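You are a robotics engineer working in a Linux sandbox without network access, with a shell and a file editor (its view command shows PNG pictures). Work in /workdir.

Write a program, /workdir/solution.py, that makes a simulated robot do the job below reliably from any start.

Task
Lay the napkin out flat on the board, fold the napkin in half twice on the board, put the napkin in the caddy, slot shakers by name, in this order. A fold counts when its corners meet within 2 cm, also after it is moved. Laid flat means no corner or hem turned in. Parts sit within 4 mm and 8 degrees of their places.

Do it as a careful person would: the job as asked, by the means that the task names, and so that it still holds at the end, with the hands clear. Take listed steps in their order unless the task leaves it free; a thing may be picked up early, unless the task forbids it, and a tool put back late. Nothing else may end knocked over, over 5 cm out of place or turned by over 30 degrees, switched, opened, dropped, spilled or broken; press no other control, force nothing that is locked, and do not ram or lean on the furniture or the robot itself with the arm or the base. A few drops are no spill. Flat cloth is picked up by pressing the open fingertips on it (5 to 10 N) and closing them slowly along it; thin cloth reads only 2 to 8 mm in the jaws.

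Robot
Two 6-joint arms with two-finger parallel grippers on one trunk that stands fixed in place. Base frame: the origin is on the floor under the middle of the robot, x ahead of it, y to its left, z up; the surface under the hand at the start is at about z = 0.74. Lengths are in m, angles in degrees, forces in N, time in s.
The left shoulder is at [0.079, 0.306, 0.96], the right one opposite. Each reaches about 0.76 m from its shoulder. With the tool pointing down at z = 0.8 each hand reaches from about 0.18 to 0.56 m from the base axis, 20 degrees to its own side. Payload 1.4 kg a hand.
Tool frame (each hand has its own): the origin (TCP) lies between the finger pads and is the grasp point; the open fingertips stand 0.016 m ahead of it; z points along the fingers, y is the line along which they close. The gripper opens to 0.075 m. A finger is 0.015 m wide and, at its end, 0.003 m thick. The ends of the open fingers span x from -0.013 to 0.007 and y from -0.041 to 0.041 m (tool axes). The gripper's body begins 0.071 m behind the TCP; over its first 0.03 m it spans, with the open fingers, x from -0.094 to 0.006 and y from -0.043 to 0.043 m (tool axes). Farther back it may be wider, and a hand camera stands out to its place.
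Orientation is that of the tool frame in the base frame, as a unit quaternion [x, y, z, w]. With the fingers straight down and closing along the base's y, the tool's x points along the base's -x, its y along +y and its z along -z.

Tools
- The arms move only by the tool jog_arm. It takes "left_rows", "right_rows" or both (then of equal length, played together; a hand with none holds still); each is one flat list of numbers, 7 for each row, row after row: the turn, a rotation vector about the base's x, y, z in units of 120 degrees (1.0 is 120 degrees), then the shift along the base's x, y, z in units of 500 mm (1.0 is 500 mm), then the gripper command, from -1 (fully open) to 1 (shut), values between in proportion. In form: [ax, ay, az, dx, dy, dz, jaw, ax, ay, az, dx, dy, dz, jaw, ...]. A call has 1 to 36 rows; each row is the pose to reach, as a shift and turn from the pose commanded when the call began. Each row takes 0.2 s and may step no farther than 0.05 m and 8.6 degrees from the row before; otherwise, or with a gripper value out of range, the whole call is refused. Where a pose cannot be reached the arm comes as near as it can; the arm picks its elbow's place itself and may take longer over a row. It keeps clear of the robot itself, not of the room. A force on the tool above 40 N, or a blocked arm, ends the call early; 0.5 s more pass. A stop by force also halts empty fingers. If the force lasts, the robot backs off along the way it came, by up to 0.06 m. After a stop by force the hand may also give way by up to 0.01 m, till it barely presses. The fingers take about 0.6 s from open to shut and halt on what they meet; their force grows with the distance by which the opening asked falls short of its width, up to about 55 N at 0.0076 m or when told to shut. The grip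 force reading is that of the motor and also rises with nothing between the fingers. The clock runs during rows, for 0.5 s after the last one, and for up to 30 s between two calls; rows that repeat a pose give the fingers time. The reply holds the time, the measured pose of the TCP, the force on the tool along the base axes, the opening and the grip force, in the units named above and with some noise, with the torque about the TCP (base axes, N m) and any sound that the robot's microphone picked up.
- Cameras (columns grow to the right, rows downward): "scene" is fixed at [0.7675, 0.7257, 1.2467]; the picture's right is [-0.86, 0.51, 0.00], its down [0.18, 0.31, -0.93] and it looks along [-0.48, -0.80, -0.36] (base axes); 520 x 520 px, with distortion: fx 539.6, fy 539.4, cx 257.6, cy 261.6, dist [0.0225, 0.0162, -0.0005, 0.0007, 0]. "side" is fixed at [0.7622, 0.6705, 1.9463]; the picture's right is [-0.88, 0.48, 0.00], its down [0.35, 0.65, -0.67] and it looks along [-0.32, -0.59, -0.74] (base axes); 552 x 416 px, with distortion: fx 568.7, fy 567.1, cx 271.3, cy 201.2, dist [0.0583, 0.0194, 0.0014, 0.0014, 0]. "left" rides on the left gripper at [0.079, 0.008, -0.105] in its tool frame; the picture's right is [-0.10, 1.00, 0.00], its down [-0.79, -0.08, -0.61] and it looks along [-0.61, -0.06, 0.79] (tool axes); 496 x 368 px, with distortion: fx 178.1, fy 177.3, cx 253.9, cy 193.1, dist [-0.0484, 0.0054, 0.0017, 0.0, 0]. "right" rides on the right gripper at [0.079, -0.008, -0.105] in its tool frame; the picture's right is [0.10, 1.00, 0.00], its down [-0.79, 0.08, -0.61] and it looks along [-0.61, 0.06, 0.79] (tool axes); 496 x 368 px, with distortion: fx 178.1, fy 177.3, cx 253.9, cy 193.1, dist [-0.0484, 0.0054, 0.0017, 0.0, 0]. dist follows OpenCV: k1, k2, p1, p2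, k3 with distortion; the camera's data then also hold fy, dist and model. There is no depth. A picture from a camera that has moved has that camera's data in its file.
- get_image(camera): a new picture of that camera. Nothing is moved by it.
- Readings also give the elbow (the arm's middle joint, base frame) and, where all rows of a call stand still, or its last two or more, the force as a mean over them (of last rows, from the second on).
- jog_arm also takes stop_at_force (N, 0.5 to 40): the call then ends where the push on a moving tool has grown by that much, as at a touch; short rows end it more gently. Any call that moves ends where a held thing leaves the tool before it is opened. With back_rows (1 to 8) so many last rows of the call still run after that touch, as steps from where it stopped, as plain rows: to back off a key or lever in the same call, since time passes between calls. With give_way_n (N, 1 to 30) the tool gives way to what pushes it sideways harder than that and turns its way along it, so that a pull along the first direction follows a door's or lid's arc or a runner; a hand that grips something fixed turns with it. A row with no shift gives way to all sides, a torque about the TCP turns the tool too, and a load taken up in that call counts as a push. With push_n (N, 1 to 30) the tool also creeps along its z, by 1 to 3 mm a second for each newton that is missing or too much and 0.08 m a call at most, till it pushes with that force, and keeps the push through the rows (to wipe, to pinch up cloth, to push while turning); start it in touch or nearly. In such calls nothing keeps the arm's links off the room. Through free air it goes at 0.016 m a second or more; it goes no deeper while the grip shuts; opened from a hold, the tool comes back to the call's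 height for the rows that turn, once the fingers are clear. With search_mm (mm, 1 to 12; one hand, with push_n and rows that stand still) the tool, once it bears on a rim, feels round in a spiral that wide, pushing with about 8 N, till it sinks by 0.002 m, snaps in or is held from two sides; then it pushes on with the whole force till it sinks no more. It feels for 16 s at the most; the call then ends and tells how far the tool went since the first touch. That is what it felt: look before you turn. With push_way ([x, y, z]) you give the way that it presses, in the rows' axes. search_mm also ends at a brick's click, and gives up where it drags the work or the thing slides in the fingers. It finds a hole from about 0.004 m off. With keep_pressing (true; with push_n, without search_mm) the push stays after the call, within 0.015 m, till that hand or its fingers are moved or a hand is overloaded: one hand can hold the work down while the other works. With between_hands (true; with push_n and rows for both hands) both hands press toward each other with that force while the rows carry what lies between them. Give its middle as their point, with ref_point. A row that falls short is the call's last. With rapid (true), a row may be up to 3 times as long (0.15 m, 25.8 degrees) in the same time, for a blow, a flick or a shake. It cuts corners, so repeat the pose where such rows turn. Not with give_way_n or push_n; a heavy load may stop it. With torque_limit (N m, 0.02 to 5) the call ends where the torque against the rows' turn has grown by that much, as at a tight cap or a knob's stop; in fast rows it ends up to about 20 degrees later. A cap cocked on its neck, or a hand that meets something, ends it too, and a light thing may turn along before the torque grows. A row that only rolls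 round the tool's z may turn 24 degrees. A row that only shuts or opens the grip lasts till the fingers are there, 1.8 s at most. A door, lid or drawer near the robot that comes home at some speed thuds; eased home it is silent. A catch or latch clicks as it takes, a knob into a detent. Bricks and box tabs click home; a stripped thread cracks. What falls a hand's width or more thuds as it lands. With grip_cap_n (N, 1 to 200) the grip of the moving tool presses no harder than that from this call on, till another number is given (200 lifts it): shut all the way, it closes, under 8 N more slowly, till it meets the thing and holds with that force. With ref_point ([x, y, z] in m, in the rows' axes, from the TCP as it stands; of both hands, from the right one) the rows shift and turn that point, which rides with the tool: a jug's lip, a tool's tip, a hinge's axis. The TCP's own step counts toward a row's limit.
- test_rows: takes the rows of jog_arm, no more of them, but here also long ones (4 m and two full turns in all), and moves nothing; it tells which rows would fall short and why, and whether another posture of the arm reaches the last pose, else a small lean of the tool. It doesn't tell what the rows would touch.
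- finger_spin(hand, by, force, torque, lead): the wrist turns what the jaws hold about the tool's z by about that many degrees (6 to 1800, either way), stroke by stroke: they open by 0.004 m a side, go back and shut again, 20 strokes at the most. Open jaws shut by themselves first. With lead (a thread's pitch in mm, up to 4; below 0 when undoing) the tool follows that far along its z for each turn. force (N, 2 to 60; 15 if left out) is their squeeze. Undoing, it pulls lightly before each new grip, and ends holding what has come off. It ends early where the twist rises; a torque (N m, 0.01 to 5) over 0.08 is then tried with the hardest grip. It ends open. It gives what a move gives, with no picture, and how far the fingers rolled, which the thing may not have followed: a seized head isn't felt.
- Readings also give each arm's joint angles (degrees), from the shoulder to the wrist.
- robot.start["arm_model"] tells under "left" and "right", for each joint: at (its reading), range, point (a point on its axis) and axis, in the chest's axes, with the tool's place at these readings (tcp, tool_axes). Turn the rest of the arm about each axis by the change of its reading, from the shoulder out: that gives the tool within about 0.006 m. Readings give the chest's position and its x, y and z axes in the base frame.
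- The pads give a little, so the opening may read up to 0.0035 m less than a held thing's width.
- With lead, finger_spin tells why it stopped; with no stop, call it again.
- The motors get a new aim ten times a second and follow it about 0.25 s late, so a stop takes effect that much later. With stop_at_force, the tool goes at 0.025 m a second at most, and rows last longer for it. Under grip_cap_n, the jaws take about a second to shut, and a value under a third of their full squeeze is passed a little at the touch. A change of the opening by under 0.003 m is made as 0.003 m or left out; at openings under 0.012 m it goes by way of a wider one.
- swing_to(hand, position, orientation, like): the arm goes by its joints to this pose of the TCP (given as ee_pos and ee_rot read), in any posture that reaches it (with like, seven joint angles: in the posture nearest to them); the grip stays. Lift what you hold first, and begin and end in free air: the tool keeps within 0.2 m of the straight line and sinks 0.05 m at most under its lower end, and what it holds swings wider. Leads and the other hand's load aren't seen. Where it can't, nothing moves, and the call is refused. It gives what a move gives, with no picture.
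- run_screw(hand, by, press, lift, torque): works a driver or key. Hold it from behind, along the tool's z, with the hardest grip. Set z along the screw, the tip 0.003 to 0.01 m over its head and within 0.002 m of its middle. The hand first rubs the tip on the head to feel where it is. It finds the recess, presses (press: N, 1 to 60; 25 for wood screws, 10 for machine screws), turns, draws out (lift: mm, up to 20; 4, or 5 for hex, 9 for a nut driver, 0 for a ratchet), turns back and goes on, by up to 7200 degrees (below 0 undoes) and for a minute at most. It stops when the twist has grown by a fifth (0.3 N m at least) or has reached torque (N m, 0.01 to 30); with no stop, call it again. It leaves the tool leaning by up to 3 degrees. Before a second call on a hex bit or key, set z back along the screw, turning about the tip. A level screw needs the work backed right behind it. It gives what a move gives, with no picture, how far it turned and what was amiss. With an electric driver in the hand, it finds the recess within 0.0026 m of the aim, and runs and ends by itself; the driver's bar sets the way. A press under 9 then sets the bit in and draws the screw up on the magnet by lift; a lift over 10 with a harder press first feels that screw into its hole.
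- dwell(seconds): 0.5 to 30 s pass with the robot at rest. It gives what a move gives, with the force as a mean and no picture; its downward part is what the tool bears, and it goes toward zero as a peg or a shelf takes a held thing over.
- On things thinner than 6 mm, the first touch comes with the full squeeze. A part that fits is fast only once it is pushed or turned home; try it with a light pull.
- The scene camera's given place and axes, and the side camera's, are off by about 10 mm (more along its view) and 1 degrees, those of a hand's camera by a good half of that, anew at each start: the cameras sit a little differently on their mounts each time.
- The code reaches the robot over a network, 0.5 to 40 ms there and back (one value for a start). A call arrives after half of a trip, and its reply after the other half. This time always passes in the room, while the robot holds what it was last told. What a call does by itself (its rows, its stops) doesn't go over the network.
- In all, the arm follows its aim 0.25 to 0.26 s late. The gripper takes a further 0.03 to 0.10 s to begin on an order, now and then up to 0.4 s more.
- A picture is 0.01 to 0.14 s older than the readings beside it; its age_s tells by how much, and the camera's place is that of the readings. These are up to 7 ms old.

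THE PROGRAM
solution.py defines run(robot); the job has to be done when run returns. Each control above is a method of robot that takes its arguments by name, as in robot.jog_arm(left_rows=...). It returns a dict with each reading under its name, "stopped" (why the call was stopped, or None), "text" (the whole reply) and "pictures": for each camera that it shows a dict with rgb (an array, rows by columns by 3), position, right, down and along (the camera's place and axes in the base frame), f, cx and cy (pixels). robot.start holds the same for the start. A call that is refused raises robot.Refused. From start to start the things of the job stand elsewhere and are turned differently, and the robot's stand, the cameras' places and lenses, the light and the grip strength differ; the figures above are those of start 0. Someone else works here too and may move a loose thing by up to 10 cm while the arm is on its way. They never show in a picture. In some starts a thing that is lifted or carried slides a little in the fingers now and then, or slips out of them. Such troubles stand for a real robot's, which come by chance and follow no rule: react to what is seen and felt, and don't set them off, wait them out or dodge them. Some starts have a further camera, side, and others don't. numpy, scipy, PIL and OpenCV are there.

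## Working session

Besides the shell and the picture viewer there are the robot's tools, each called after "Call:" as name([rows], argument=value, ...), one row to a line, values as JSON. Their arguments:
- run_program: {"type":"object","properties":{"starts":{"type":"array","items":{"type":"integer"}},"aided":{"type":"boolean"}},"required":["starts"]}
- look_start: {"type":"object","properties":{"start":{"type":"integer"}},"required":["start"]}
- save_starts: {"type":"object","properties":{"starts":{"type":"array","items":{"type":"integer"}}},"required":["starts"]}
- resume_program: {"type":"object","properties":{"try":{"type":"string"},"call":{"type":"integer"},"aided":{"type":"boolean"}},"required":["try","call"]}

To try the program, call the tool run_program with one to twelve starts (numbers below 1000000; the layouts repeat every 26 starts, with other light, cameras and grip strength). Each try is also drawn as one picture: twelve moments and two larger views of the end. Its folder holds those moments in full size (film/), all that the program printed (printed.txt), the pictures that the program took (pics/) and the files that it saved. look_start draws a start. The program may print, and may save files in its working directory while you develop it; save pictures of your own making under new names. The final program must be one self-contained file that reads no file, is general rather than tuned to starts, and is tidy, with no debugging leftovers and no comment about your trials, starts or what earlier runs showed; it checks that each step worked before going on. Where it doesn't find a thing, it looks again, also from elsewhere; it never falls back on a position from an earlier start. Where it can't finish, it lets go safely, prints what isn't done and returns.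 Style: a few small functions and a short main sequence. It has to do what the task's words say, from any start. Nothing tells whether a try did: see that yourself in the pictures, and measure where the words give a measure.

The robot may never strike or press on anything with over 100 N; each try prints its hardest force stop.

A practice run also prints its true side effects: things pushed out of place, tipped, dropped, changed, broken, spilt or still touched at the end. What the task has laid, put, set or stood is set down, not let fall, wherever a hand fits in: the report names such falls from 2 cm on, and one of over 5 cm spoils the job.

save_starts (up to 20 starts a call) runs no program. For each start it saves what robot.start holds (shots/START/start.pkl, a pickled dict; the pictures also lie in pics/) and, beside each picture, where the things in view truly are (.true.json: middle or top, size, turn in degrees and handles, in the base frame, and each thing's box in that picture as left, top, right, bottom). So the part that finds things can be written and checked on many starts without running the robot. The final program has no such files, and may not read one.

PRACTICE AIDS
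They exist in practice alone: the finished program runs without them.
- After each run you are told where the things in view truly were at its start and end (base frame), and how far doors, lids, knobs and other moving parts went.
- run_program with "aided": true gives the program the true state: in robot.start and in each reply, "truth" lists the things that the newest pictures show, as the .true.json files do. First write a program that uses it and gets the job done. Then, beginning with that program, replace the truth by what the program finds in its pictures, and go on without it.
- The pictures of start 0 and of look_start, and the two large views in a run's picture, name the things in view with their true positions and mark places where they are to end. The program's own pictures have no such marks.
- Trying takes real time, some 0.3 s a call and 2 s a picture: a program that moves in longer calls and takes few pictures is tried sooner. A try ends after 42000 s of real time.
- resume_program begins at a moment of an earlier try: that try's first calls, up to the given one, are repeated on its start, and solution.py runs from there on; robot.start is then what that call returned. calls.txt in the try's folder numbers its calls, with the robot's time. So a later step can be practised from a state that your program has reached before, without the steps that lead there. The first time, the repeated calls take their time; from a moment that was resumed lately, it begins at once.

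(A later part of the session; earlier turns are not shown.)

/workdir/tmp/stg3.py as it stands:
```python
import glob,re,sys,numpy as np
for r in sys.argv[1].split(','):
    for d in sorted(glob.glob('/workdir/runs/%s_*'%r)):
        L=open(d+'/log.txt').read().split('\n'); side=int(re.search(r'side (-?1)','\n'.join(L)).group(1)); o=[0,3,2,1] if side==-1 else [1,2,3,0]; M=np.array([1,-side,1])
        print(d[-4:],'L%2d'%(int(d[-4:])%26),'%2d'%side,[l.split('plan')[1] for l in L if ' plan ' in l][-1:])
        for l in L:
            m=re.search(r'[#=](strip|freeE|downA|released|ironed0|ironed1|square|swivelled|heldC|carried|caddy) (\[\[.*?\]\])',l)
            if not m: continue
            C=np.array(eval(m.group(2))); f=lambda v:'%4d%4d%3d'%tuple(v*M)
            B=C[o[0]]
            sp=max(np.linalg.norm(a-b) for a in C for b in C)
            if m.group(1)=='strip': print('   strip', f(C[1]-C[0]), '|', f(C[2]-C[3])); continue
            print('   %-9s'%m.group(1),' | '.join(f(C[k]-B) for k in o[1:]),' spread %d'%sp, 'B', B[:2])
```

Call:
run_program(starts=[3434,3446,3451,3433,3435,3440,3442,3443,3447,3448,3452,3456], aided=true)

```text
start 3434: the program ran to its end; ended at 307 s after 239 calls; force stops 0; side effects: none; picture: runs/131_start3434/film.png
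truly, at the start (base frame, m): napkin middle [0.481, 0.127, 0.775], its own corners [[0.637, 0.095, 0.763], [0.554, 0.27, 0.763], [0.365, 0.101, 0.765], [0.424, -0.023, 0.763]], 45% lying open; board top [0.515, 0.082, 0.762], turned -90.0 degrees; caddy top [0.453, -0.27, 0.746], turned -90.0 degrees; cheese shaker middle [0.625, 0.342, 0.788], turned 95.0 degrees; chili shaker middle [0.319, 0.401, 0.778], turned -155.0 degrees; basil shaker middle [0.598, 0.429, 0.788], turned 10.0 degrees; garlic shaker middle [0.419, 0.372, 0.788], turned -5.0 degrees; fennel shaker middle [0.486, 0.45, 0.788], turned 114.0 degrees; board middle [0.515, 0.082, 0.751], turned -90.0 degrees; caddy middle [0.489, -0.27, 0.755], turned -90.0 degrees; shaker stand middle [0.518, 0.405, 0.753], turned -88.0 degrees
truly, at the end (base frame, m): napkin middle [0.443, -0.277, 0.752], its own corners [[0.431, -0.183, 0.759], [0.443, -0.158, 0.752], [0.424, -0.167, 0.75], [0.453, -0.316, 0.755]], 28% lying open; board top [0.515, 0.082, 0.762], turned -90.0 degrees; caddy top [0.453, -0.27, 0.746], turned -90.0 degrees; cheese shaker middle [0.625, 0.342, 0.788], turned 95.0 degrees; chili shaker middle [0.319, 0.401, 0.778], turned -155.0 degrees; basil shaker middle [0.598, 0.429, 0.788], turned 10.0 degrees; garlic shaker middle [0.419, 0.372, 0.788], turned -5.0 degrees; fennel shaker middle [0.486, 0.45, 0.788], turned 114.0 degrees; caddy middle [0.489, -0.27, 0.755], turned -90.0 degrees; shaker stand middle [0.518, 0.405, 0.753], turned -88.0 degrees; board middle [0.515, 0.082, 0.751], turned -90.0 degrees

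start 3446: the program ran to its end; ended at 351 s after 278 calls; force stops 0; side effects: none; picture: runs/131_start3446/film.png
truly, at the start (base frame, m): napkin middle [0.396, 0.222, 0.775], its own corners [[0.543, 0.162, 0.776], [0.494, 0.35, 0.763], [0.271, 0.222, 0.763], [0.297, 0.1, 0.763]], 44% lying open; board top [0.402, 0.197, 0.762], turned -89.0 degrees; caddy top [0.353, -0.17, 0.746], turned -90.0 degrees; cheese shaker middle [0.458, 0.458, 0.788], turned -66.0 degrees; chili shaker middle [0.266, 0.518, 0.788], turned 17.0 degrees; basil shaker middle [0.473, 0.543, 0.788], turned -91.0 degrees; garlic shaker middle [0.326, 0.467, 0.788], turned -91.0 degrees; fennel shaker middle [0.408, 0.574, 0.788], turned -41.0 degrees; board middle [0.402, 0.197, 0.751], turned -89.0 degrees; caddy middle [0.389, -0.17, 0.755], turned -90.0 degrees; shaker stand middle [0.397, 0.505, 0.753], turned -91.0 degrees
truly, at the end (base frame, m): napkin middle [0.355, -0.175, 0.75], its own corners [[0.384, -0.068, 0.753], [0.384, -0.072, 0.748], [0.376, -0.074, 0.748], [0.387, -0.085, 0.748]], 25% lying open; board top [0.402, 0.197, 0.762], turned -89.0 degrees; caddy top [0.353, -0.17, 0.746], turned -90.0 degrees; cheese shaker middle [0.458, 0.458, 0.788], turned -66.0 degrees; chili shaker middle [0.266, 0.518, 0.788], turned 17.0 degrees; basil shaker middle [0.473, 0.543, 0.788], turned -91.0 degrees; garlic shaker middle [0.326, 0.467, 0.788], turned -91.0 degrees; fennel shaker middle [0.408, 0.574, 0.788], turned -41.0 degrees; caddy middle [0.389, -0.17, 0.755], turned -90.0 degrees; shaker stand middle [0.397, 0.505, 0.753], turned -91.0 degrees; board middle [0.402, 0.197, 0.751], turned -89.0 degrees

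start 3451: the program ran to its end; ended at 424 s after 325 calls; force stops 0; side effects: napkin is still touched; picture: runs/131_start3451/film.png
truly, at the start (base frame, m): napkin middle [0.456, 0.025, 0.775], its own corners [[0.607, 0.0, 0.776], [0.532, 0.173, 0.763], [0.348, -0.003, 0.763], [0.396, -0.126, 0.763]], 46% lying open; board top [0.459, 0.045, 0.762], turned -90.0 degrees; caddy top [0.403, -0.32, 0.746], turned -90.0 degrees; cheese shaker middle [0.514, 0.318, 0.788], turned 32.0 degrees; chili shaker middle [0.306, 0.413, 0.788], turned -118.0 degrees; basil shaker middle [0.612, 0.428, 0.778], turned -118.0 degrees; garlic shaker middle [0.324, 0.344, 0.788], turned -110.0 degrees; fennel shaker middle [0.406, 0.372, 0.788], turned 66.0 degrees; board middle [0.459, 0.045, 0.751], turned -90.0 degrees; shaker stand middle [0.423, 0.379, 0.753], turned -82.0 degrees; caddy middle [0.439, -0.32, 0.755], turned -90.0 degrees
truly, at the end (base frame, m): napkin middle [0.401, -0.321, 0.751], its own corners [[0.423, -0.214, 0.766], [0.432, -0.223, 0.747], [0.427, -0.227, 0.747], [0.426, -0.228, 0.757]], 25% lying open; board top [0.459, 0.045, 0.762], turned -90.0 degrees; caddy top [0.403, -0.32, 0.746], turned -90.0 degrees; cheese shaker middle [0.514, 0.318, 0.788], turned 32.0 degrees; chili shaker middle [0.306, 0.413, 0.788], turned -118.0 degrees; basil shaker middle [0.612, 0.428, 0.778], turned -118.0 degrees; garlic shaker middle [0.324, 0.344, 0.788], turned -110.0 degrees; fennel shaker middle [0.406, 0.372, 0.788], turned 66.0 degrees; caddy middle [0.439, -0.32, 0.755], turned -90.0 degrees; shaker stand middle [0.423, 0.379, 0.753], turned -82.0 degrees; board middle [0.459, 0.045, 0.751], turned -90.0 degrees

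start 3433: the program ran to its end; ended at 401 s after 330 calls; force stops 0; side effects: napkin is still touched; picture: runs/131_start3433/film.png
truly, at the start (base frame, m): napkin middle [0.496, -0.012, 0.775], its own corners [[0.64, -0.062, 0.776], [0.584, 0.123, 0.763], [0.383, -0.027, 0.764], [0.418, -0.154, 0.763]], 43% lying open; board top [0.502, -0.015, 0.762], turned -91.0 degrees; caddy top [0.453, -0.37, 0.746], turned -90.0 degrees; cheese shaker middle [0.559, 0.274, 0.788], turned -91.0 degrees; chili shaker middle [0.401, 0.349, 0.788], turned -55.0 degrees; basil shaker middle [0.656, 0.322, 0.778], turned 171.0 degrees; garlic shaker middle [0.388, 0.241, 0.788], turned -71.0 degrees; fennel shaker middle [0.476, 0.354, 0.788], turned 112.0 degrees; board middle [0.502, -0.015, 0.751], turned -91.0 degrees; shaker stand middle [0.47, 0.316, 0.753], turned -91.0 degrees; caddy middle [0.489, -0.37, 0.755], turned -90.0 degrees
truly, at the end (base frame, m): napkin middle [0.432, 0.045, 0.767], its own corners [[0.338, 0.003, 0.763], [0.355, 0.033, 0.775], [0.36, 0.026, 0.773], [0.348, 0.012, 0.771]], 27% lying open; board top [0.502, -0.015, 0.762], turned -91.0 degrees; caddy top [0.453, -0.37, 0.746], turned -90.0 degrees; cheese shaker middle [0.559, 0.274, 0.788], turned -91.0 degrees; chili shaker middle [0.401, 0.349, 0.788], turned -55.0 degrees; basil shaker middle [0.656, 0.322, 0.778], turned 171.0 degrees; garlic shaker middle [0.388, 0.241, 0.788], turned -71.0 degrees; fennel shaker middle [0.476, 0.354, 0.788], turned 112.0 degrees; board middle [0.502, -0.015, 0.751], turned -91.0 degrees; shaker stand middle [0.47, 0.316, 0.753], turned -91.0 degrees; caddy middle [0.489, -0.37, 0.755], turned -90.0 degrees

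start 3435: the program ran to its end; ended at 301 s after 228 calls; force stops 0; side effects: none; picture: runs/131_start3435/film.png
truly, at the start (base frame, m): napkin middle [0.457, -0.03, 0.777], its own corners [[0.617, -0.031, 0.776], [0.494, 0.124, 0.763], [0.33, -0.081, 0.767], [0.425, -0.174, 0.763]], 41% lying open; board top [0.463, -0.058, 0.762], turned -92.0 degrees; caddy top [0.403, -0.42, 0.746], turned -90.0 degrees; cheese shaker middle [0.551, 0.263, 0.788], turned -9.0 degrees; chili shaker middle [0.356, 0.306, 0.788], turned -79.0 degrees; basil shaker middle [0.509, 0.315, 0.788], turned 32.0 degrees; garlic shaker middle [0.33, 0.196, 0.788], turned 52.0 degrees; fennel shaker middle [0.422, 0.328, 0.788], turned -25.0 degrees; board middle [0.463, -0.058, 0.751], turned -92.0 degrees; shaker stand middle [0.432, 0.282, 0.753], turned -79.0 degrees; caddy middle [0.439, -0.42, 0.755], turned -90.0 degrees
truly, at the end (base frame, m): napkin middle [0.39, -0.432, 0.752], its own corners [[0.398, -0.324, 0.747], [0.377, -0.368, 0.754], [0.363, -0.324, 0.749], [0.398, -0.332, 0.748]], 24% lying open; board top [0.463, -0.058, 0.762], turned -92.0 degrees; caddy top [0.403, -0.42, 0.746], turned -90.0 degrees; cheese shaker middle [0.551, 0.263, 0.788], turned -9.0 degrees; chili shaker middle [0.356, 0.306, 0.788], turned -79.0 degrees; basil shaker middle [0.509, 0.315, 0.788], turned 32.0 degrees; garlic shaker middle [0.33, 0.196, 0.788], turned 52.0 degrees; fennel shaker middle [0.422, 0.328, 0.788], turned -25.0 degrees; caddy middle [0.439, -0.42, 0.755], turned -90.0 degrees; shaker stand middle [0.432, 0.282, 0.753], turned -79.0 degrees; board middle [0.463, -0.058, 0.751], turned -92.0 degrees

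start 3440: the program ran to its end; ended at 353 s after 277 calls; force stops 0; side effects: none; picture: runs/131_start3440/film.png
truly, at the start (base frame, m): napkin middle [0.447, -0.028, 0.775], its own corners [[0.593, -0.087, 0.776], [0.548, 0.101, 0.763], [0.334, -0.035, 0.763], [0.356, -0.159, 0.763]], 45% lying open; board top [0.465, -0.06, 0.762], turned -87.0 degrees; caddy top [0.403, -0.42, 0.746], turned -90.0 degrees; cheese shaker middle [0.589, 0.208, 0.788], turned 50.0 degrees; chili shaker middle [0.282, 0.279, 0.778], turned 42.0 degrees; basil shaker middle [0.579, 0.306, 0.788], turned -159.0 degrees; garlic shaker middle [0.465, 0.229, 0.788], turned -45.0 degrees; fennel shaker middle [0.491, 0.3, 0.788], turned 81.0 degrees; board middle [0.465, -0.06, 0.751], turned -87.0 degrees; caddy middle [0.439, -0.42, 0.755], turned -90.0 degrees; shaker stand middle [0.484, 0.278, 0.753], turned -92.0 degrees
truly, at the end (base frame, m): napkin middle [0.412, -0.425, 0.75], its own corners [[0.439, -0.324, 0.747], [0.432, -0.318, 0.756], [0.437, -0.315, 0.753], [0.438, -0.331, 0.748]], 27% lying open; board top [0.465, -0.06, 0.762], turned -87.0 degrees; caddy top [0.403, -0.42, 0.746], turned -90.0 degrees; cheese shaker middle [0.589, 0.208, 0.788], turned 50.0 degrees; chili shaker middle [0.282, 0.279, 0.778], turned 42.0 degrees; basil shaker middle [0.579, 0.306, 0.788], turned -159.0 degrees; garlic shaker middle [0.465, 0.229, 0.788], turned -45.0 degrees; fennel shaker middle [0.491, 0.3, 0.788], turned 81.0 degrees; caddy middle [0.439, -0.42, 0.755], turned -90.0 degrees; shaker stand middle [0.484, 0.278, 0.753], turned -92.0 degrees; board middle [0.465, -0.06, 0.751], turned -87.0 degrees

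start 3442: the program ran to its end; ended at 364 s after 273 calls; force stops 0; side effects: none; picture: runs/131_start3442/film.png
truly, at the start (base frame, m): napkin middle [0.387, -0.066, 0.776], its own corners [[0.534, -0.124, 0.776], [0.495, 0.063, 0.763], [0.272, -0.072, 0.763], [0.297, -0.197, 0.763]], 45% lying open; board top [0.408, -0.11, 0.762], turned -89.0 degrees; caddy top [0.353, -0.47, 0.746], turned -90.0 degrees; cheese shaker middle [0.465, 0.176, 0.788], turned 16.0 degrees; chili shaker middle [0.299, 0.269, 0.788], turned 133.0 degrees; basil shaker middle [0.559, 0.253, 0.778], turned -124.0 degrees; garlic shaker middle [0.305, 0.195, 0.788], turned 95.0 degrees; fennel shaker middle [0.428, 0.243, 0.788], turned 31.0 degrees; board middle [0.408, -0.11, 0.751], turned -89.0 degrees; shaker stand middle [0.357, 0.221, 0.753], turned -87.0 degrees; caddy middle [0.389, -0.47, 0.755], turned -90.0 degrees
truly, at the end (base frame, m): napkin middle [0.358, -0.474, 0.75], its own corners [[0.403, -0.372, 0.747], [0.396, -0.373, 0.755], [0.383, -0.373, 0.749], [0.392, -0.385, 0.748]], 28% lying open; board top [0.408, -0.11, 0.762], turned -89.0 degrees; caddy top [0.353, -0.47, 0.746], turned -90.0 degrees; cheese shaker middle [0.465, 0.176, 0.788], turned 16.0 degrees; chili shaker middle [0.299, 0.269, 0.788], turned 133.0 degrees; basil shaker middle [0.559, 0.253, 0.778], turned -124.0 degrees; garlic shaker middle [0.305, 0.195, 0.788], turned 95.0 degrees; fennel shaker middle [0.428, 0.243, 0.788], turned 31.0 degrees; caddy middle [0.389, -0.47, 0.755], turned -90.0 degrees; shaker stand middle [0.357, 0.221, 0.753], turned -87.0 degrees; board middle [0.408, -0.11, 0.751], turned -89.0 degrees

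start 3443: the program ran to its end; ended at 365 s after 281 calls; force stops 0; side effects: none; picture: runs/131_start3443/film.png
truly, at the start (base frame, m): napkin middle [0.53, -0.154, 0.775], its own corners [[0.679, -0.209, 0.777], [0.632, -0.024, 0.763], [0.412, -0.16, 0.763], [0.441, -0.286, 0.763]], 44% lying open; board top [0.504, -0.099, 0.762], turned -93.0 degrees; caddy top [0.453, -0.47, 0.746], turned -90.0 degrees; cheese shaker middle [0.649, 0.159, 0.778], turned -107.0 degrees; chili shaker middle [0.396, 0.263, 0.788], turned -92.0 degrees; basil shaker middle [0.622, 0.279, 0.778], turned 14.0 degrees; garlic shaker middle [0.418, 0.155, 0.788], turned 117.0 degrees; fennel shaker middle [0.547, 0.232, 0.788], turned -118.0 degrees; board middle [0.504, -0.099, 0.751], turned -93.0 degrees; caddy middle [0.489, -0.47, 0.755], turned -90.0 degrees; shaker stand middle [0.462, 0.216, 0.753], turned -88.0 degrees
truly, at the end (base frame, m): napkin middle [0.458, -0.482, 0.752], its own corners [[0.451, -0.374, 0.747], [0.451, -0.377, 0.751], [0.448, -0.372, 0.747], [0.465, -0.378, 0.749]], 24% lying open; board top [0.504, -0.099, 0.762], turned -93.0 degrees; caddy top [0.453, -0.47, 0.746], turned -90.0 degrees; cheese shaker middle [0.649, 0.159, 0.778], turned -107.0 degrees; chili shaker middle [0.396, 0.263, 0.788], turned -92.0 degrees; basil shaker middle [0.622, 0.279, 0.778], turned 14.0 degrees; garlic shaker middle [0.418, 0.155, 0.788], turned 117.0 degrees; fennel shaker middle [0.547, 0.232, 0.788], turned -118.0 degrees; caddy middle [0.489, -0.47, 0.755], turned -90.0 degrees; shaker stand middle [0.462, 0.216, 0.753], turned -88.0 degrees; board middle [0.504, -0.099, 0.751], turned -93.0 degrees

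start 3447: the program ran to its end; ended at 427 s after 336 calls; force stops 0; side effects: napkin is still touched; picture: runs/131_start3447/film.png
truly, at the start (base frame, m): napkin middle [0.487, -0.009, 0.775], its own corners [[0.624, -0.089, 0.776], [0.603, 0.104, 0.763], [0.373, 0.0, 0.763], [0.378, -0.126, 0.763]], 45% lying open; board top [0.495, -0.008, 0.762], turned -91.0 degrees; caddy top [0.453, -0.37, 0.746], turned -90.0 degrees; cheese shaker middle [0.62, 0.263, 0.788], turned 12.0 degrees; chili shaker middle [0.318, 0.313, 0.758], turned 96.0 degrees; basil shaker middle [0.629, 0.351, 0.788], turned 157.0 degrees; garlic shaker middle [0.513, 0.264, 0.788], turned 108.0 degrees; fennel shaker middle [0.513, 0.37, 0.788], turned 135.0 degrees; board middle [0.495, -0.008, 0.751], turned -91.0 degrees; shaker stand middle [0.517, 0.321, 0.753], turned -81.0 degrees; caddy middle [0.489, -0.37, 0.755], turned -90.0 degrees
truly, at the end (base frame, m): napkin middle [0.444, -0.37, 0.751], its own corners [[0.433, -0.267, 0.747], [0.463, -0.329, 0.75], [0.421, -0.264, 0.761], [0.452, -0.266, 0.748]], 27% lying open; board top [0.495, -0.008, 0.762], turned -91.0 degrees; caddy top [0.453, -0.37, 0.746], turned -90.0 degrees; cheese shaker middle [0.62, 0.263, 0.788], turned 12.0 degrees; chili shaker middle [0.318, 0.313, 0.758], turned 96.0 degrees; basil shaker middle [0.629, 0.351, 0.788], turned 157.0 degrees; garlic shaker middle [0.513, 0.264, 0.788], turned 108.0 degrees; fennel shaker middle [0.513, 0.37, 0.788], turned 135.0 degrees; caddy middle [0.489, -0.37, 0.755], turned -90.0 degrees; shaker stand middle [0.517, 0.321, 0.753], turned -81.0 degrees; board middle [0.495, -0.008, 0.751], turned -91.0 degrees

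start 3448: the program ran to its end; ended at 292 s after 236 calls; force stops 0; side effects: none; picture: runs/131_start3448/film.png
truly, at the start (base frame, m): napkin middle [0.395, 0.026, 0.775], its own corners [[0.545, -0.013, 0.775], [0.471, 0.169, 0.763], [0.28, 0.01, 0.763], [0.331, -0.125, 0.763]], 46% lying open; board top [0.407, -0.004, 0.762], turned -92.0 degrees; caddy top [0.353, -0.37, 0.746], turned -90.0 degrees; cheese shaker middle [0.444, 0.279, 0.788], turned 1.0 degrees; chili shaker middle [0.323, 0.376, 0.788], turned 67.0 degrees; basil shaker middle [0.459, 0.35, 0.788], turned -90.0 degrees; garlic shaker middle [0.25, 0.266, 0.788], turned -14.0 degrees; fennel shaker middle [0.37, 0.304, 0.788], turned 20.0 degrees; board middle [0.407, -0.004, 0.751], turned -92.0 degrees; shaker stand middle [0.384, 0.31, 0.753], turned -90.0 degrees; caddy middle [0.389, -0.37, 0.755], turned -90.0 degrees
truly, at the end (base frame, m): napkin middle [0.338, -0.375, 0.75], its own corners [[0.341, -0.268, 0.747], [0.339, -0.273, 0.762], [0.339, -0.266, 0.753], [0.339, -0.275, 0.749]], 26% lying open; board top [0.407, -0.004, 0.762], turned -92.0 degrees; caddy top [0.353, -0.37, 0.746], turned -90.0 degrees; cheese shaker middle [0.444, 0.279, 0.788], turned 1.0 degrees; chili shaker middle [0.323, 0.376, 0.788], turned 67.0 degrees; basil shaker middle [0.459, 0.35, 0.788], turned -90.0 degrees; garlic shaker middle [0.25, 0.266, 0.788], turned -14.0 degrees; fennel shaker middle [0.37, 0.304, 0.788], turned 20.0 degrees; caddy middle [0.389, -0.37, 0.755], turned -90.0 degrees; shaker stand middle [0.384, 0.31, 0.753], turned -90.0 degrees; board middle [0.407, -0.004, 0.751], turned -92.0 degrees

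start 3452: the program ran to its end; ended at 359 s after 279 calls; force stops 0; side effects: none; picture: runs/131_start3452/film.png
truly, at the start (base frame, m): napkin middle [0.464, -0.076, 0.776], its own corners [[0.613, -0.115, 0.776], [0.54, 0.067, 0.763], [0.349, -0.096, 0.763], [0.389, -0.218, 0.763]], 44% lying open; board top [0.465, -0.061, 0.762], turned -92.0 degrees; caddy top [0.403, -0.42, 0.746], turned -90.0 degrees; cheese shaker middle [0.522, 0.212, 0.788], turned -96.0 degrees; chili shaker middle [0.416, 0.303, 0.788], turned -45.0 degrees; basil shaker middle [0.544, 0.305, 0.788], turned -47.0 degrees; garlic shaker middle [0.323, 0.189, 0.788], turned -14.0 degrees; fennel shaker middle [0.475, 0.233, 0.788], turned 175.0 degrees; board middle [0.465, -0.061, 0.751], turned -92.0 degrees; shaker stand middle [0.437, 0.261, 0.753], turned -96.0 degrees; caddy middle [0.439, -0.42, 0.755], turned -90.0 degrees
truly, at the end (base frame, m): napkin middle [0.415, -0.431, 0.75], its own corners [[0.446, -0.329, 0.747], [0.448, -0.331, 0.753], [0.444, -0.32, 0.753], [0.449, -0.333, 0.749]], 26% lying open; board top [0.465, -0.061, 0.762], turned -92.0 degrees; caddy top [0.403, -0.42, 0.746], turned -90.0 degrees; cheese shaker middle [0.522, 0.212, 0.788], turned -96.0 degrees; chili shaker middle [0.416, 0.303, 0.788], turned -45.0 degrees; basil shaker middle [0.544, 0.305, 0.788], turned -47.0 degrees; garlic shaker middle [0.323, 0.189, 0.788], turned -14.0 degrees; fennel shaker middle [0.475, 0.233, 0.788], turned 175.0 degrees; caddy middle [0.439, -0.42, 0.755], turned -90.0 degrees; shaker stand middle [0.437, 0.261, 0.753], turned -96.0 degrees; board middle [0.465, -0.061, 0.751], turned -92.0 degrees

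start 3456: the program ran to its end; ended at 371 s after 287 calls; force stops 0; side effects: none; picture: runs/131_start3456/film.png
truly, at the start (base frame, m): napkin middle [0.417, -0.034, 0.775], its own corners [[0.573, -0.043, 0.777], [0.469, 0.119, 0.763], [0.308, -0.077, 0.763], [0.371, -0.189, 0.763]], 44% lying open; board top [0.408, -0.01, 0.762], turned -93.0 degrees; caddy top [0.353, -0.37, 0.746], turned -90.0 degrees; cheese shaker middle [0.509, 0.284, 0.788], turned 159.0 degrees; chili shaker middle [0.364, 0.373, 0.788], turned -96.0 degrees; basil shaker middle [0.514, 0.372, 0.788], turned 139.0 degrees; garlic shaker middle [0.317, 0.296, 0.788], turned 148.0 degrees; fennel shaker middle [0.438, 0.349, 0.788], turned -14.0 degrees; board middle [0.408, -0.01, 0.751], turned -93.0 degrees; shaker stand middle [0.454, 0.324, 0.753], turned -96.0 degrees; caddy middle [0.389, -0.37, 0.755], turned -90.0 degrees
truly, at the end (base frame, m): napkin middle [0.344, -0.373, 0.75], its own corners [[0.364, -0.273, 0.747], [0.367, -0.273, 0.751], [0.348, -0.263, 0.749], [0.361, -0.282, 0.75]], 27% lying open; board top [0.408, -0.01, 0.762], turned -93.0 degrees; caddy top [0.353, -0.37, 0.746], turned -90.0 degrees; cheese shaker middle [0.509, 0.284, 0.788], turned 159.0 degrees; chili shaker middle [0.364, 0.373, 0.788], turned -96.0 degrees; basil shaker middle [0.514, 0.372, 0.788], turned 139.0 degrees; garlic shaker middle [0.317, 0.296, 0.788], turned 148.0 degrees; fennel shaker middle [0.438, 0.349, 0.788], turned -14.0 degrees; caddy middle [0.389, -0.37, 0.755], turned -90.0 degrees; shaker stand middle [0.454, 0.324, 0.753], turned -96.0 degrees; board middle [0.408, -0.01, 0.751], turned -93.0 degrees
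```

```bash
cd /workdir; sed -i 's/ironed1|square)/ironed1|square|swivelled|heldC|carried|caddy)/' tmp/stg3.py; python3 tmp/stg3.py 131 | grep -v "freeE\|downA\|ironed0\|ironed1" | cut -c1-90; grep -h "TROUBLE\|Unfinished:\|Error" runs/131_*/log.txt | cut -c1-150; grep -h "posture \[" runs/131_*/log.txt | cut -d' ' -f3- | sort | uniq -c
```

```text
3433 L 1 -1 []
   strip   19 317  0 |   10 304-11
3434 L 2  1 []
   strip    1-315  0 |   12-284 -3
   released    10  23  0 |  152  38  4 |   19  16 14  spread 156 B [-89  59]
   square      12  22  0 |  155  21  4 |   11  10 11  spread 156 B [-112   55]
   swivelled  -11  22  0 |   77 136  6 |   -2  17 11  spread 156 B [-79 104]
   heldC      -10  23  0 |   74 138  7 |    1  22 10  spread 156 B [-81 105]
   carried    -19   9 -1 |   10 158  3 |  -11  26  6  spread 158 B [ -72 -240]
   caddy      -19   9 -2 |   10 158  3 |  -12  25  7  spread 158 B [ -72 -240]
3435 L 3 -1 []
   strip   20 316  0 |   14 303  7
   released     7   5  1 |   18   3 33 |   36  10 10  spread 38 B [-155 -110]
   square       7   5  1 |   13 -29  0 |   45   3  7  spread 45 B [-138  -87]
   swivelled    6  -7  1 |  -26 -18  0 |   12 -44  7  spread 46 B [-97  28]
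   heldC        6  -7  1 |  -26 -19  0 |   11 -47  8  spread 48 B [-94  21]
   carried      1  -9  1 |  -35   0  3 |  -21 -45  7  spread 50 B [ -66 -266]
   caddy        0  -8  1 |  -35   0  2 |  -21 -44  7  spread 49 B [ -65 -266]
3440 L 8 -1 []
   strip   19 317  0 |   12 301 -2
   released     5   6  1 |   -3  -4 10 |   16  11 16  spread 25 B [-137 -105]
   square       6   5  1 |   -3  -8  5 |    4  -9 10  spread 16 B [-154 -108]
   swivelled    6  -4  0 |   -9   3  5 |   -8  -5 10  spread 17 B [-130   11]
   heldC        6  -4  0 |   -9   4  4 |   -6  -3  9  spread 17 B [-125    7]
   carried      0  -6  1 |   -2  10  6 |   -7   6  9  spread 16 B [ -28 -265]
   caddy       -1  -7  1 |   -2   9  6 |   -7   6  9  spread 16 B [ -28 -264]
3442 L10 -1 []
   strip    8 320  0 |   10 301  0
   released    20   3  1 |   14  -4  6 |   16  16  9  spread 24 B [-100 -133]
   square      19   3  0 |   14  -9  2 |    4  -2 10  spread 19 B [-116 -138]
   swivelled   13 -15  0 |    0 -16  2 |    1  -5 10  spread 19 B [-107  -21]
   heldC       12 -16  0 |   -1 -17  2 |    1  -5 10  spread 20 B [-99 -22]
   carried    -11 -14  1 |  -20  -2  1 |   -8  -2  8  spread 20 B [  -8 -262]
   caddy      -11 -13  1 |  -20  -1  2 |   -7  -1  8  spread 20 B [  -7 -262]
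3443 L11 -1 []
   strip   25 319  0 |   30 302  1
   released    -3  13  1 |   14   5 15 |   19  23 23  spread 37 B [-149    2]
   square      -3  14  0 |   -1  -2  0 |   -3   5  4  spread 16 B [-153    6]
   swivelled   14   3  0 |   -2   2  0 |    6   2  4  spread 16 B [-140   92]
   heldC       14   3  0 |   -2   3  0 |    6   2  4  spread 16 B [-135   88]
   carried     13  -4  2 |   -3   2  0 |   -1  -3  5  spread 17 B [ -54 -275]
   caddy       14  -4  2 |   -3   2  0 |    0  -3  4  spread 18 B [ -52 -275]
3446 L14  1 []
   strip   12-317  0 |   -4-304  7
   released     1   9  8 |   14   6 13 |   10  14 11  spread 20 B [-68  24]
   square      -1   8  1 |    9   5  2 |   -6  -2  5  spread 16 B [-97  50]
   heldC       -2   8  1 |   11   4  2 |   -5  -3  5  spread 17 B [-93  52]
   carried     -8   3  0 |    3  13  0 |    0  -3  5  spread 17 B [ -20 -269]
   caddy       -8   2  0 |    3  13  0 |    0  -4  5  spread 17 B [ -20 -269]
3447 L15 -1 []
   strip   25 316  0 |   34 298  1
   released    -7  18  0 |    7  -9 13 |   40  46  6  spread 64 B [-165  -69]
   square      -8  17  0 |    0 -11 14 |   37  53  2  spread 74 B [-156  -62]
   swivelled   17   5  0 |  -12   1 14 |   48 -46  2  spread 77 B [-124   37]
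   heldC       17   6  0 |  -12   2 14 |   48 -47  2  spread 78 B [-122   32]
3448 L16 -1 []
   strip   31 316  0 |   23 306 -3
   released     8   3  5 |    5   0 15 |   31  13 20  spread 39 B [-115  -93]
   square       7   3  1 |   -1  -1  6 |    4   2 15  spread 15 B [-133  -98]
   swivelled    5  -6  1 |   -2   1  7 |    3  -3 15  spread 15 B [-137    7]
   heldC        5  -6  1 |   -1   3  6 |    4  -2 14  spread 14 B [-133    4]
   carried     -2  -7  2 |   -2   2  7 |   -2  -5 15  spread 15 B [ -69 -263]
   caddy       -2  -7  2 |   -2   2  6 |   -2  -5 15  spread 15 B [ -68 -263]
3451 L19  1 []
   strip   18-314  0 |   13-304  4
   released     3   6  1 |   10   9 11 |   10  -1 13  spread 17 B [-116   41]
   square       2   6  0 |   -3   7 10 |  -10   4 18  spread 21 B [-122   37]
   swivelled   -3   5  0 |   -7   3 10 |  -10  -5 18  spread 21 B [-89  72]
   heldC       -3   5  0 |   -7   2 10 |  -12  -5 18  spread 22 B [-84  70]
3452 L20 -1 []
   strip    4 319  0 |    1 304 -9
   released    -1   7  6 |   -1   0 18 |    7  19 14  spread 24 B [-144 -119]
   square       0   6  2 |   -2  -6  5 |    0   4  6  spread 12 B [-151 -118]
   swivelled    7   0  2 |   -5   2  6 |    5  -1  6  spread 12 B [-135   14]
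   heldC        5   0  2 |   -7   4  5 |    4  -1  6  spread 13 B [-121   14]
   carried      3  -4  2 |   -2   8  6 |    2  -3  6  spread 13 B [ -16 -268]
   caddy        3  -4  2 |   -2   9  6 |    2  -2  6  spread 14 B [ -16 -268]
3456 L24 -1 []
   strip   25 314  0 |   15 300-10
   released    13   5  8 |   15 -15  7 |   33  32 22  spread 52 B [-107 -119]
   square       9   5  2 |   14 -16  0 |   -5   5  3  spread 28 B [-121 -130]
   swivelled    7  -6  3 |  -13 -16  0 |    3   6  3  spread 27 B [-114   -6]
   heldC        7  -7  4 |  -13 -15  0 |    4   6  4  spread 27 B [-109  -13]
   carried     -2  -9  3 |  -16  10  3 |    3  -1  5  spread 23 B [ -44 -263]
   caddy       -3  -9  3 |  -16  10  2 |    3   0  4  spread 23 B [ -44 -263]
    if s.t > CAP[0] or time.time() > WALL[0]: raise TimeoutError("cap")
TimeoutError: cap
    if s.t > CAP[0] or time.time() > WALL[0]: raise TimeoutError("cap")
TimeoutError: cap
    if s.t > CAP[0] or time.time() > WALL[0]: raise TimeoutError("cap")
TimeoutError: cap
    if s.t > CAP[0] or time.time() > WALL[0]: raise TimeoutError("cap")
TimeoutError: cap
    if s.t > CAP[0] or time.time() > WALL[0]: raise TimeoutError("cap")
TimeoutError: cap
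    if s.t > CAP[0] or time.time() > WALL[0]: raise TimeoutError("cap")
TimeoutError: cap
      2 posture [0] 1
     12 posture [0] 2
     11 posture [0] 3
      6 posture [0] 4
      1 posture [1] 1
      3 posture [1] 4
      1 posture [2] 1
      2 posture [2] 4
      1 posture [3] 1
      2 posture [5] 1
      1 posture [] 3
      1 posture [] 4
```

```bash
cd /workdir; for s in 3434 3435 3447 3433 3456; do echo == $s; grep -h "=strip\|#heldA\|peek \(True\|False\)\|#heldE\|span\|#top2\|#mid\|#low\|#freeE\|#downA\|#released\|#ironed\|posture \[\|slid\|=again" runs/131_start$s/log.txt | cut -c1-175; done
```

```text
== 3434
[96 137s] =strip [[-103, -169, 1], [-102, 146, 1], [-98, 128, 2], [-110, -156, 5]] pairs [[7, -13, -4], [-4, 18, -1]] spread 315 open 0.49 top 14
[107 151s] #heldA [[-95, -159, 1], [-105, 139, 1], [-102, 120, 2], [-107, -146, 2]] tips [[-82, -153, 5], [-238, -594, 207]] [0.0018, 0.0453]
[110 152s] peek False False 22 [[-41, -39, -45], [-24, 13, -3]] 0.0018
[118 162s] =again [[-104, -181, 1], [-105, 139, 1], [-102, 120, 2], [-107, -149, 1]] pairs [[3, -32, 0], [-3, 19, -1]] spread 320 open 0.51 top 17
[128 176s] #heldA [[-82, -161, 4], [-108, 126, 1], [-105, 107, 2], [-107, -162, 10]] tips [[-80, -160, 9], [-236, -594, 209]] [0.0019, 0.0453]
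[132 178s] peek True True -11 [[-22, 7, 8], [0, -3, -4]] 0.0019
[150 198s] #heldE [[-76, -162, 9], [-109, 116, 1], [-105, 98, 2], [-91, -154, 10]] tips [[-78, -160, 13], [28, -164, 6]] [0.0019, 0.0018]
[150 198s] span [106, -4, 6] pull [-10, -10, 0]
[151 198s] posture [0] 4
[153 203s] #top2 [[-79, -113, 114], [-93, 68, 1], [-90, 48, 2], [-26, -74, 18]] tips [[-83, -111, 117], [36, -128, 108]] [0.0019, 0.0018]
[156 203s] posture [0] 3
[158 208s] #mid [[-47, 19, 70], [-96, 50, 1], [-87, 32, 2], [52, 14, 14]] tips [[-52, 16, 73], [62, 16, 62]] [0.0019, 0.0018]
[160 208s] posture [0] 2
[162 210s] #low [[-53, 39, 22], [-96, 50, 1], [-88, 31, 2], [56, 16, 4]] tips [[-58, 36, 24], [55, 41, 13]] [0.0019, 0.0018]
[167 220s] #freeE [[-55, 31, 24], [-89, 59, 1], [-81, 41, 2], [63, 21, 5]] tips [[-59, 29, 26], [93, -66, 133]] [0.0019, 0.0299]
[171 224s] #downA [[-59, 42, 8], [-90, 61, 1], [-85, 42, 3], [61, 22, 4]] tips [[-59, 41, 13], [94, -68, 133]] [0.0019, 0.0299]
[179 230s] #released [[-70, 43, 15], [-89, 59, 1], [-79, 36, 1], [63, 21, 5]] tips [[-76, 51, 51], [94, -68, 134]] [0.0397, 0.0299]
[188 240s] #ironed0 [[-73, 32, 12], [-85, 44, 1], [-74, 21, 1], [70, 17, 5]] tips [[-65, 39, 48], [95, -68, 136]] [0.0621, 0.0299]
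[197 250s] #ironed1 [[-101, 45, 12], [-112, 55, 1], [-100, 33, 1], [43, 34, 5]] tips [[-64, 37, 50], [95, -68, 136]] [0.0616, 0.0299]
== 3435
[111 162s] =strip [[-152, -191, 1], [-132, 125, 1], [-130, 119, 9], [-144, -184, 2]] pairs [[-8, -7, -1], [-2, 6, -8]] spread 316 open 0.49 top 16
[123 177s] #heldA [[-153, -186, 1], [-114, 108, 9], [-118, 104, 19], [-146, -178, 2]] tips [[-184, 570, 207], [-114, 106, 5]] [0.0388, 0.0019]
[126 178s] peek True True -24 [[0, 1, 5], [-4, -3, 15]] 0.0019
[143 199s] #heldE [[-148, -175, 1], [-112, 105, 19], [-121, 99, 25], [-141, -165, 2]] tips [[0, 112, 6], [-111, 107, 16]] [0.0021, 0.0019]
[143 199s] span [110, 11, 6] pull [0, 0, 0]
[145 199s] posture [1] 4
[147 204s] #top2 [[-147, -119, 1], [-112, 46, 123], [-123, 50, 129], [-139, -108, 2]] tips [[9, 61, 114], [-111, 49, 120]] [0.0021, 0.0018]
[150 204s] posture [0] 3
[152 208s] #mid [[-148, -115, 1], [-113, -64, 70], [-123, -60, 77], [-140, -104, 2]] tips [[8, -70, 67], [-112, -62, 67]] [0.0021, 0.0018]
[154 208s] posture [0] 2
[156 210s] #low [[-149, -115, 1], [-118, -99, 26], [-128, -95, 33], [-142, -109, 2]] tips [[1, -110, 24], [-117, -97, 22]] [0.0021, 0.0018]
[161 217s] #freeE [[-152, -112, 1], [-122, -100, 24], [-132, -95, 31], [-144, -107, 2]] tips [[44, 15, 123], [-122, -96, 20]] [0.0296, 0.0018]
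[165 220s] #downA [[-154, -110, 1], [-120, -90, 19], [-125, -83, 30], [-147, -105, 2]] tips [[44, 16, 123], [-124, -89, 15]] [0.0296, 0.0019]
[173 227s] #released [[-155, -110, 1], [-119, -100, 11], [-137, -107, 34], [-148, -105, 2]] tips [[44, 16, 123], [-146, -105, 50]] [0.0296, 0.039]
[182 237s] #ironed0 [[-146, -97, 1], [-104, -94, 15], [-128, -125, 3], [-139, -92, 2]] tips [[44, 16, 123], [-128, -90, 51]] [0.0296, 0.0621]
[190 246s] #ironed1 [[-138, -87, 1], [-93, -84, 8], [-125, -116, 1], [-131, -82, 2]] tips [[44, 16, 123], [-125, -90, 50]] [0.0296, 0.0621]
== 3447
[193 265s] =strip [[-139, -170, 1], [-114, 146, 1], [-107, 141, 2], [-141, -157, 1]] pairs [[2, -13, 0], [-7, 5, -1]] spread 317 open 0.51 top 14
[205 280s] #heldA [[-146, -153, 1], [-107, 153, 1], [-92, 135, 1], [-151, -135, 2]] tips [[-226, 517, 209], [-97, 129, 6]] [0.0393, 0.0018]
[209 282s] peek False False 21 [[-38, 43, -49], [6, 5, -3]] 0.0018
[218 292s] =again [[-146, -153, 1], [-109, 153, 1], [-101, 141, 2], [-151, -135, 2]] pairs [[5, -18, -1], [-8, 12, -1]] spread 308 open 0.51 top 14
[233 310s] #heldA [[-158, -124, 1], [-93, 155, 2], [-81, 142, 9], [-163, -104, 3]] tips [[-225, 519, 208], [-87, 135, 5]] [0.0393, 0.0018]
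[237 312s] peek True True -7 [[-6, 19, -3], [7, 5, 4]] 0.0018
[255 333s] #heldE [[-158, -121, 1], [-97, 156, 1], [-78, 143, 22], [-163, -101, 3]] tips [[26, 157, 6], [-86, 139, 18]] [0.0021, 0.0018]
[255 333s] span [109, 32, 6] pull [0, 0, 0]
[257 333s] posture [1] 4
[259 338s] #top2 [[-162, -65, 1], [-74, 102, 120], [-79, 70, 115], [-166, -44, 3]] tips [[31, 89, 117], [-88, 79, 113]] [0.0021, 0.0018]
[262 338s] posture [0] 3
[264 342s] #mid [[-161, -68, 1], [-106, 1, 66], [-114, -28, 64], [-166, -48, 3]] tips [[-3, -30, 62], [-124, -19, 61]] [0.0021, 0.0018]
[266 342s] posture [0] 2
[268 345s] #low [[-162, -70, 1], [-116, -37, 25], [-125, -66, 23], [-168, -49, 4]] tips [[-13, -74, 21], [-134, -57, 20]] [0.0021, 0.0018]
[273 349s] #freeE [[-166, -68, 1], [-125, -24, 17], [-128, -58, 24], [-173, -47, 4]] tips [[26, 37, 120], [-137, -50, 21]] [0.0303, 0.0018]
[277 353s] #downA [[-166, -70, 1], [-127, -25, 4], [-124, -57, 14], [-174, -50, 1]] tips [[26, 38, 121], [-136, -51, 16]] [0.0303, 0.0018]
[285 359s] #released [[-165, -69, 1], [-125, -23, 7], [-158, -78, 14], [-172, -51, 1]] tips [[26, 37, 121], [-156, -63, 50]] [0.0303, 0.039]
[294 369s] #ironed0 [[-162, -64, 1], [-127, -15, 6], [-158, -74, 15], [-170, -47, 1]] tips [[27, 37, 122], [-138, -53, 49]] [0.0303, 0.0621]
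[303 378s] #ironed1 [[-156, -61, 1], [-119, -9, 3], [-156, -72, 15], [-164, -44, 1]] tips [[27, 37, 122], [-139, -54, 51]] [0.0303, 0.0621]
== 3433
[206 304s] =strip [[-160, -191, 1], [-141, 126, 1], [-133, 122, 2], [-143, -182, 13]] pairs [[-17, -9, -12], [-8, 4, -1]] spread 317 open 0.5 top 14
[216 318s] #heldA [[-161, -186, 1], [-125, 115, 3], [-129, 115, 8], [-146, -176, 13]] tips [[-228, 526, 207], [-124, 115, 7]] [0.0388, 0.0067]
[220 320s] peek False False 5 [[-29, 19, -43], [-3, -2, 0]] 0.0067
[229 331s] =again [[-162, -186, 1], [-131, 114, 8], [-135, 129, 6], [-147, -175, 13]] pairs [[-15, -11, -12], [4, -15, 2]] spread 316 open 0.5 top 14
[244 349s] #heldA [[-167, -167, 1], [-118, 111, 10], [-114, 115, 12], [-155, -155, 13]] tips [[-227, 529, 208], [-112, 116, 7]] [0.0388, 0.0023]
[248 351s] peek True True -8 [[-1, -4, 5], [-5, -8, 3]] 0.0023
[267 372s] #heldE [[-167, -162, 1], [-117, 110, 10], [-112, 114, 14], [-155, -149, 13]] tips [[2, 131, 14], [-110, 117, 10]] [0.0019, 0.0023]
[267 372s] span [110, 24, 14] pull [0, 120, 0]
[274 372s] posture [] 4
[277 372s] posture [2] 1
[280 374s] posture [1] 1
[287 376s] posture [5] 1
[294 379s] posture [5] 1
[296 380s] #top2 [[-160, 11, 1], [-100, 181, 120], [-95, 174, 121], [-146, 23, 13]] tips [[25, 200, 121], [-97, 183, 117]] [0.0021, 0.0023]
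[305 380s] posture [] 3
[309 380s] posture [3] 1
[311 384s] posture [0] 1
[313 386s] posture [0] 1
[315 387s] #mid [[-160, 11, 1], [-131, 66, 62], [-127, 60, 63], [-146, 23, 13]] tips [[-2, 46, 61], [-129, 66, 60]] [0.0021, 0.0023]
[317 387s] posture [0] 2
[319 390s] #low [[-169, 22, 1], [-139, 35, 32], [-134, 28, 33], [-152, 30, 14]] tips [[-8, 6, 27], [-136, 33, 30]] [0.0021, 0.0023]
[324 396s] #freeE [[-172, 25, 1], [-163, 49, 29], [-158, 43, 29], [-157, 32, 12]] tips [[69, 121, 123], [-160, 46, 26]] [0.03, 0.0023]
[328 399s] #downA [[-167, 19, 1], [-147, 49, 17], [-144, 42, 16], [-156, 28, 8]] tips [[70, 122, 123], [-146, 44, 15]] [0.03, 0.0023]
== 3456
[167 233s] =strip [[-105, -183, 1], [-80, 131, 1], [-73, 123, 2], [-88, -177, 12]] pairs [[-17, -6, -11], [-7, 8, -1]] spread 315 open 0.5 top 15
[181 249s] #heldA [[-107, -179, 1], [-61, 110, 7], [-52, 119, 13], [-90, -172, 11]] tips [[-139, 517, 208], [-60, 112, 4]] [0.0391, 0.0023]
[184 251s] peek True True -29 [[-2, -2, 2], [8, 7, 8]] 0.0023
[202 271s] #heldE [[-104, -173, 1], [-59, 110, 16], [-51, 118, 26], [-87, -164, 13]] tips [[52, 118, 5], [-57, 113, 15]] [0.0021, 0.0023]
[202 271s] span [109, 14, 5] pull [0, 0, 0]
[205 271s] posture [2] 4
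[207 276s] #top2 [[-100, -121, 1], [-57, 52, 123], [-54, 41, 128], [-83, -112, 13]] tips [[66, 70, 117], [-55, 52, 121]] [0.0021, 0.0023]
[210 276s] posture [0] 3
[212 280s] #mid [[-100, -120, 1], [-61, -65, 70], [-57, -75, 75], [-83, -110, 14]] tips [[54, -76, 68], [-58, -65, 68]] [0.0021, 0.0023]
[214 280s] posture [0] 2
[216 283s] #low [[-101, -120, 1], [-67, -103, 25], [-62, -113, 30], [-86, -113, 12]] tips [[48, -116, 23], [-63, -103, 22]] [0.0021, 0.0023]
[221 288s] #freeE [[-102, -119, 1], [-72, -101, 23], [-67, -111, 28], [-88, -112, 12]] tips [[95, 8, 123], [-68, -101, 21]] [0.0299, 0.0023]
[225 292s] #downA [[-107, -119, 1], [-72, -96, 17], [-65, -105, 22], [-93, -113, 11]] tips [[95, 9, 123], [-70, -99, 15]] [0.0299, 0.0023]
[233 298s] #released [[-107, -119, 1], [-74, -87, 23], [-92, -134, 8], [-94, -114, 9]] tips [[95, 9, 124], [-85, -113, 49]] [0.0299, 0.0393]
[242 308s] #ironed0 [[-102, -119, 1], [-100, -114, 4], [-86, -136, 1], [-92, -114, 3]] tips [[96, 9, 124], [-71, -99, 50]] [0.0299, 0.0619]
[251 317s] #ironed1 [[-121, -130, 1], [-126, -125, 4], [-107, -146, 1], [-112, -125, 3]] tips [[96, 9, 125], [-73, -99, 50]] [0.0299, 0.0619]
```

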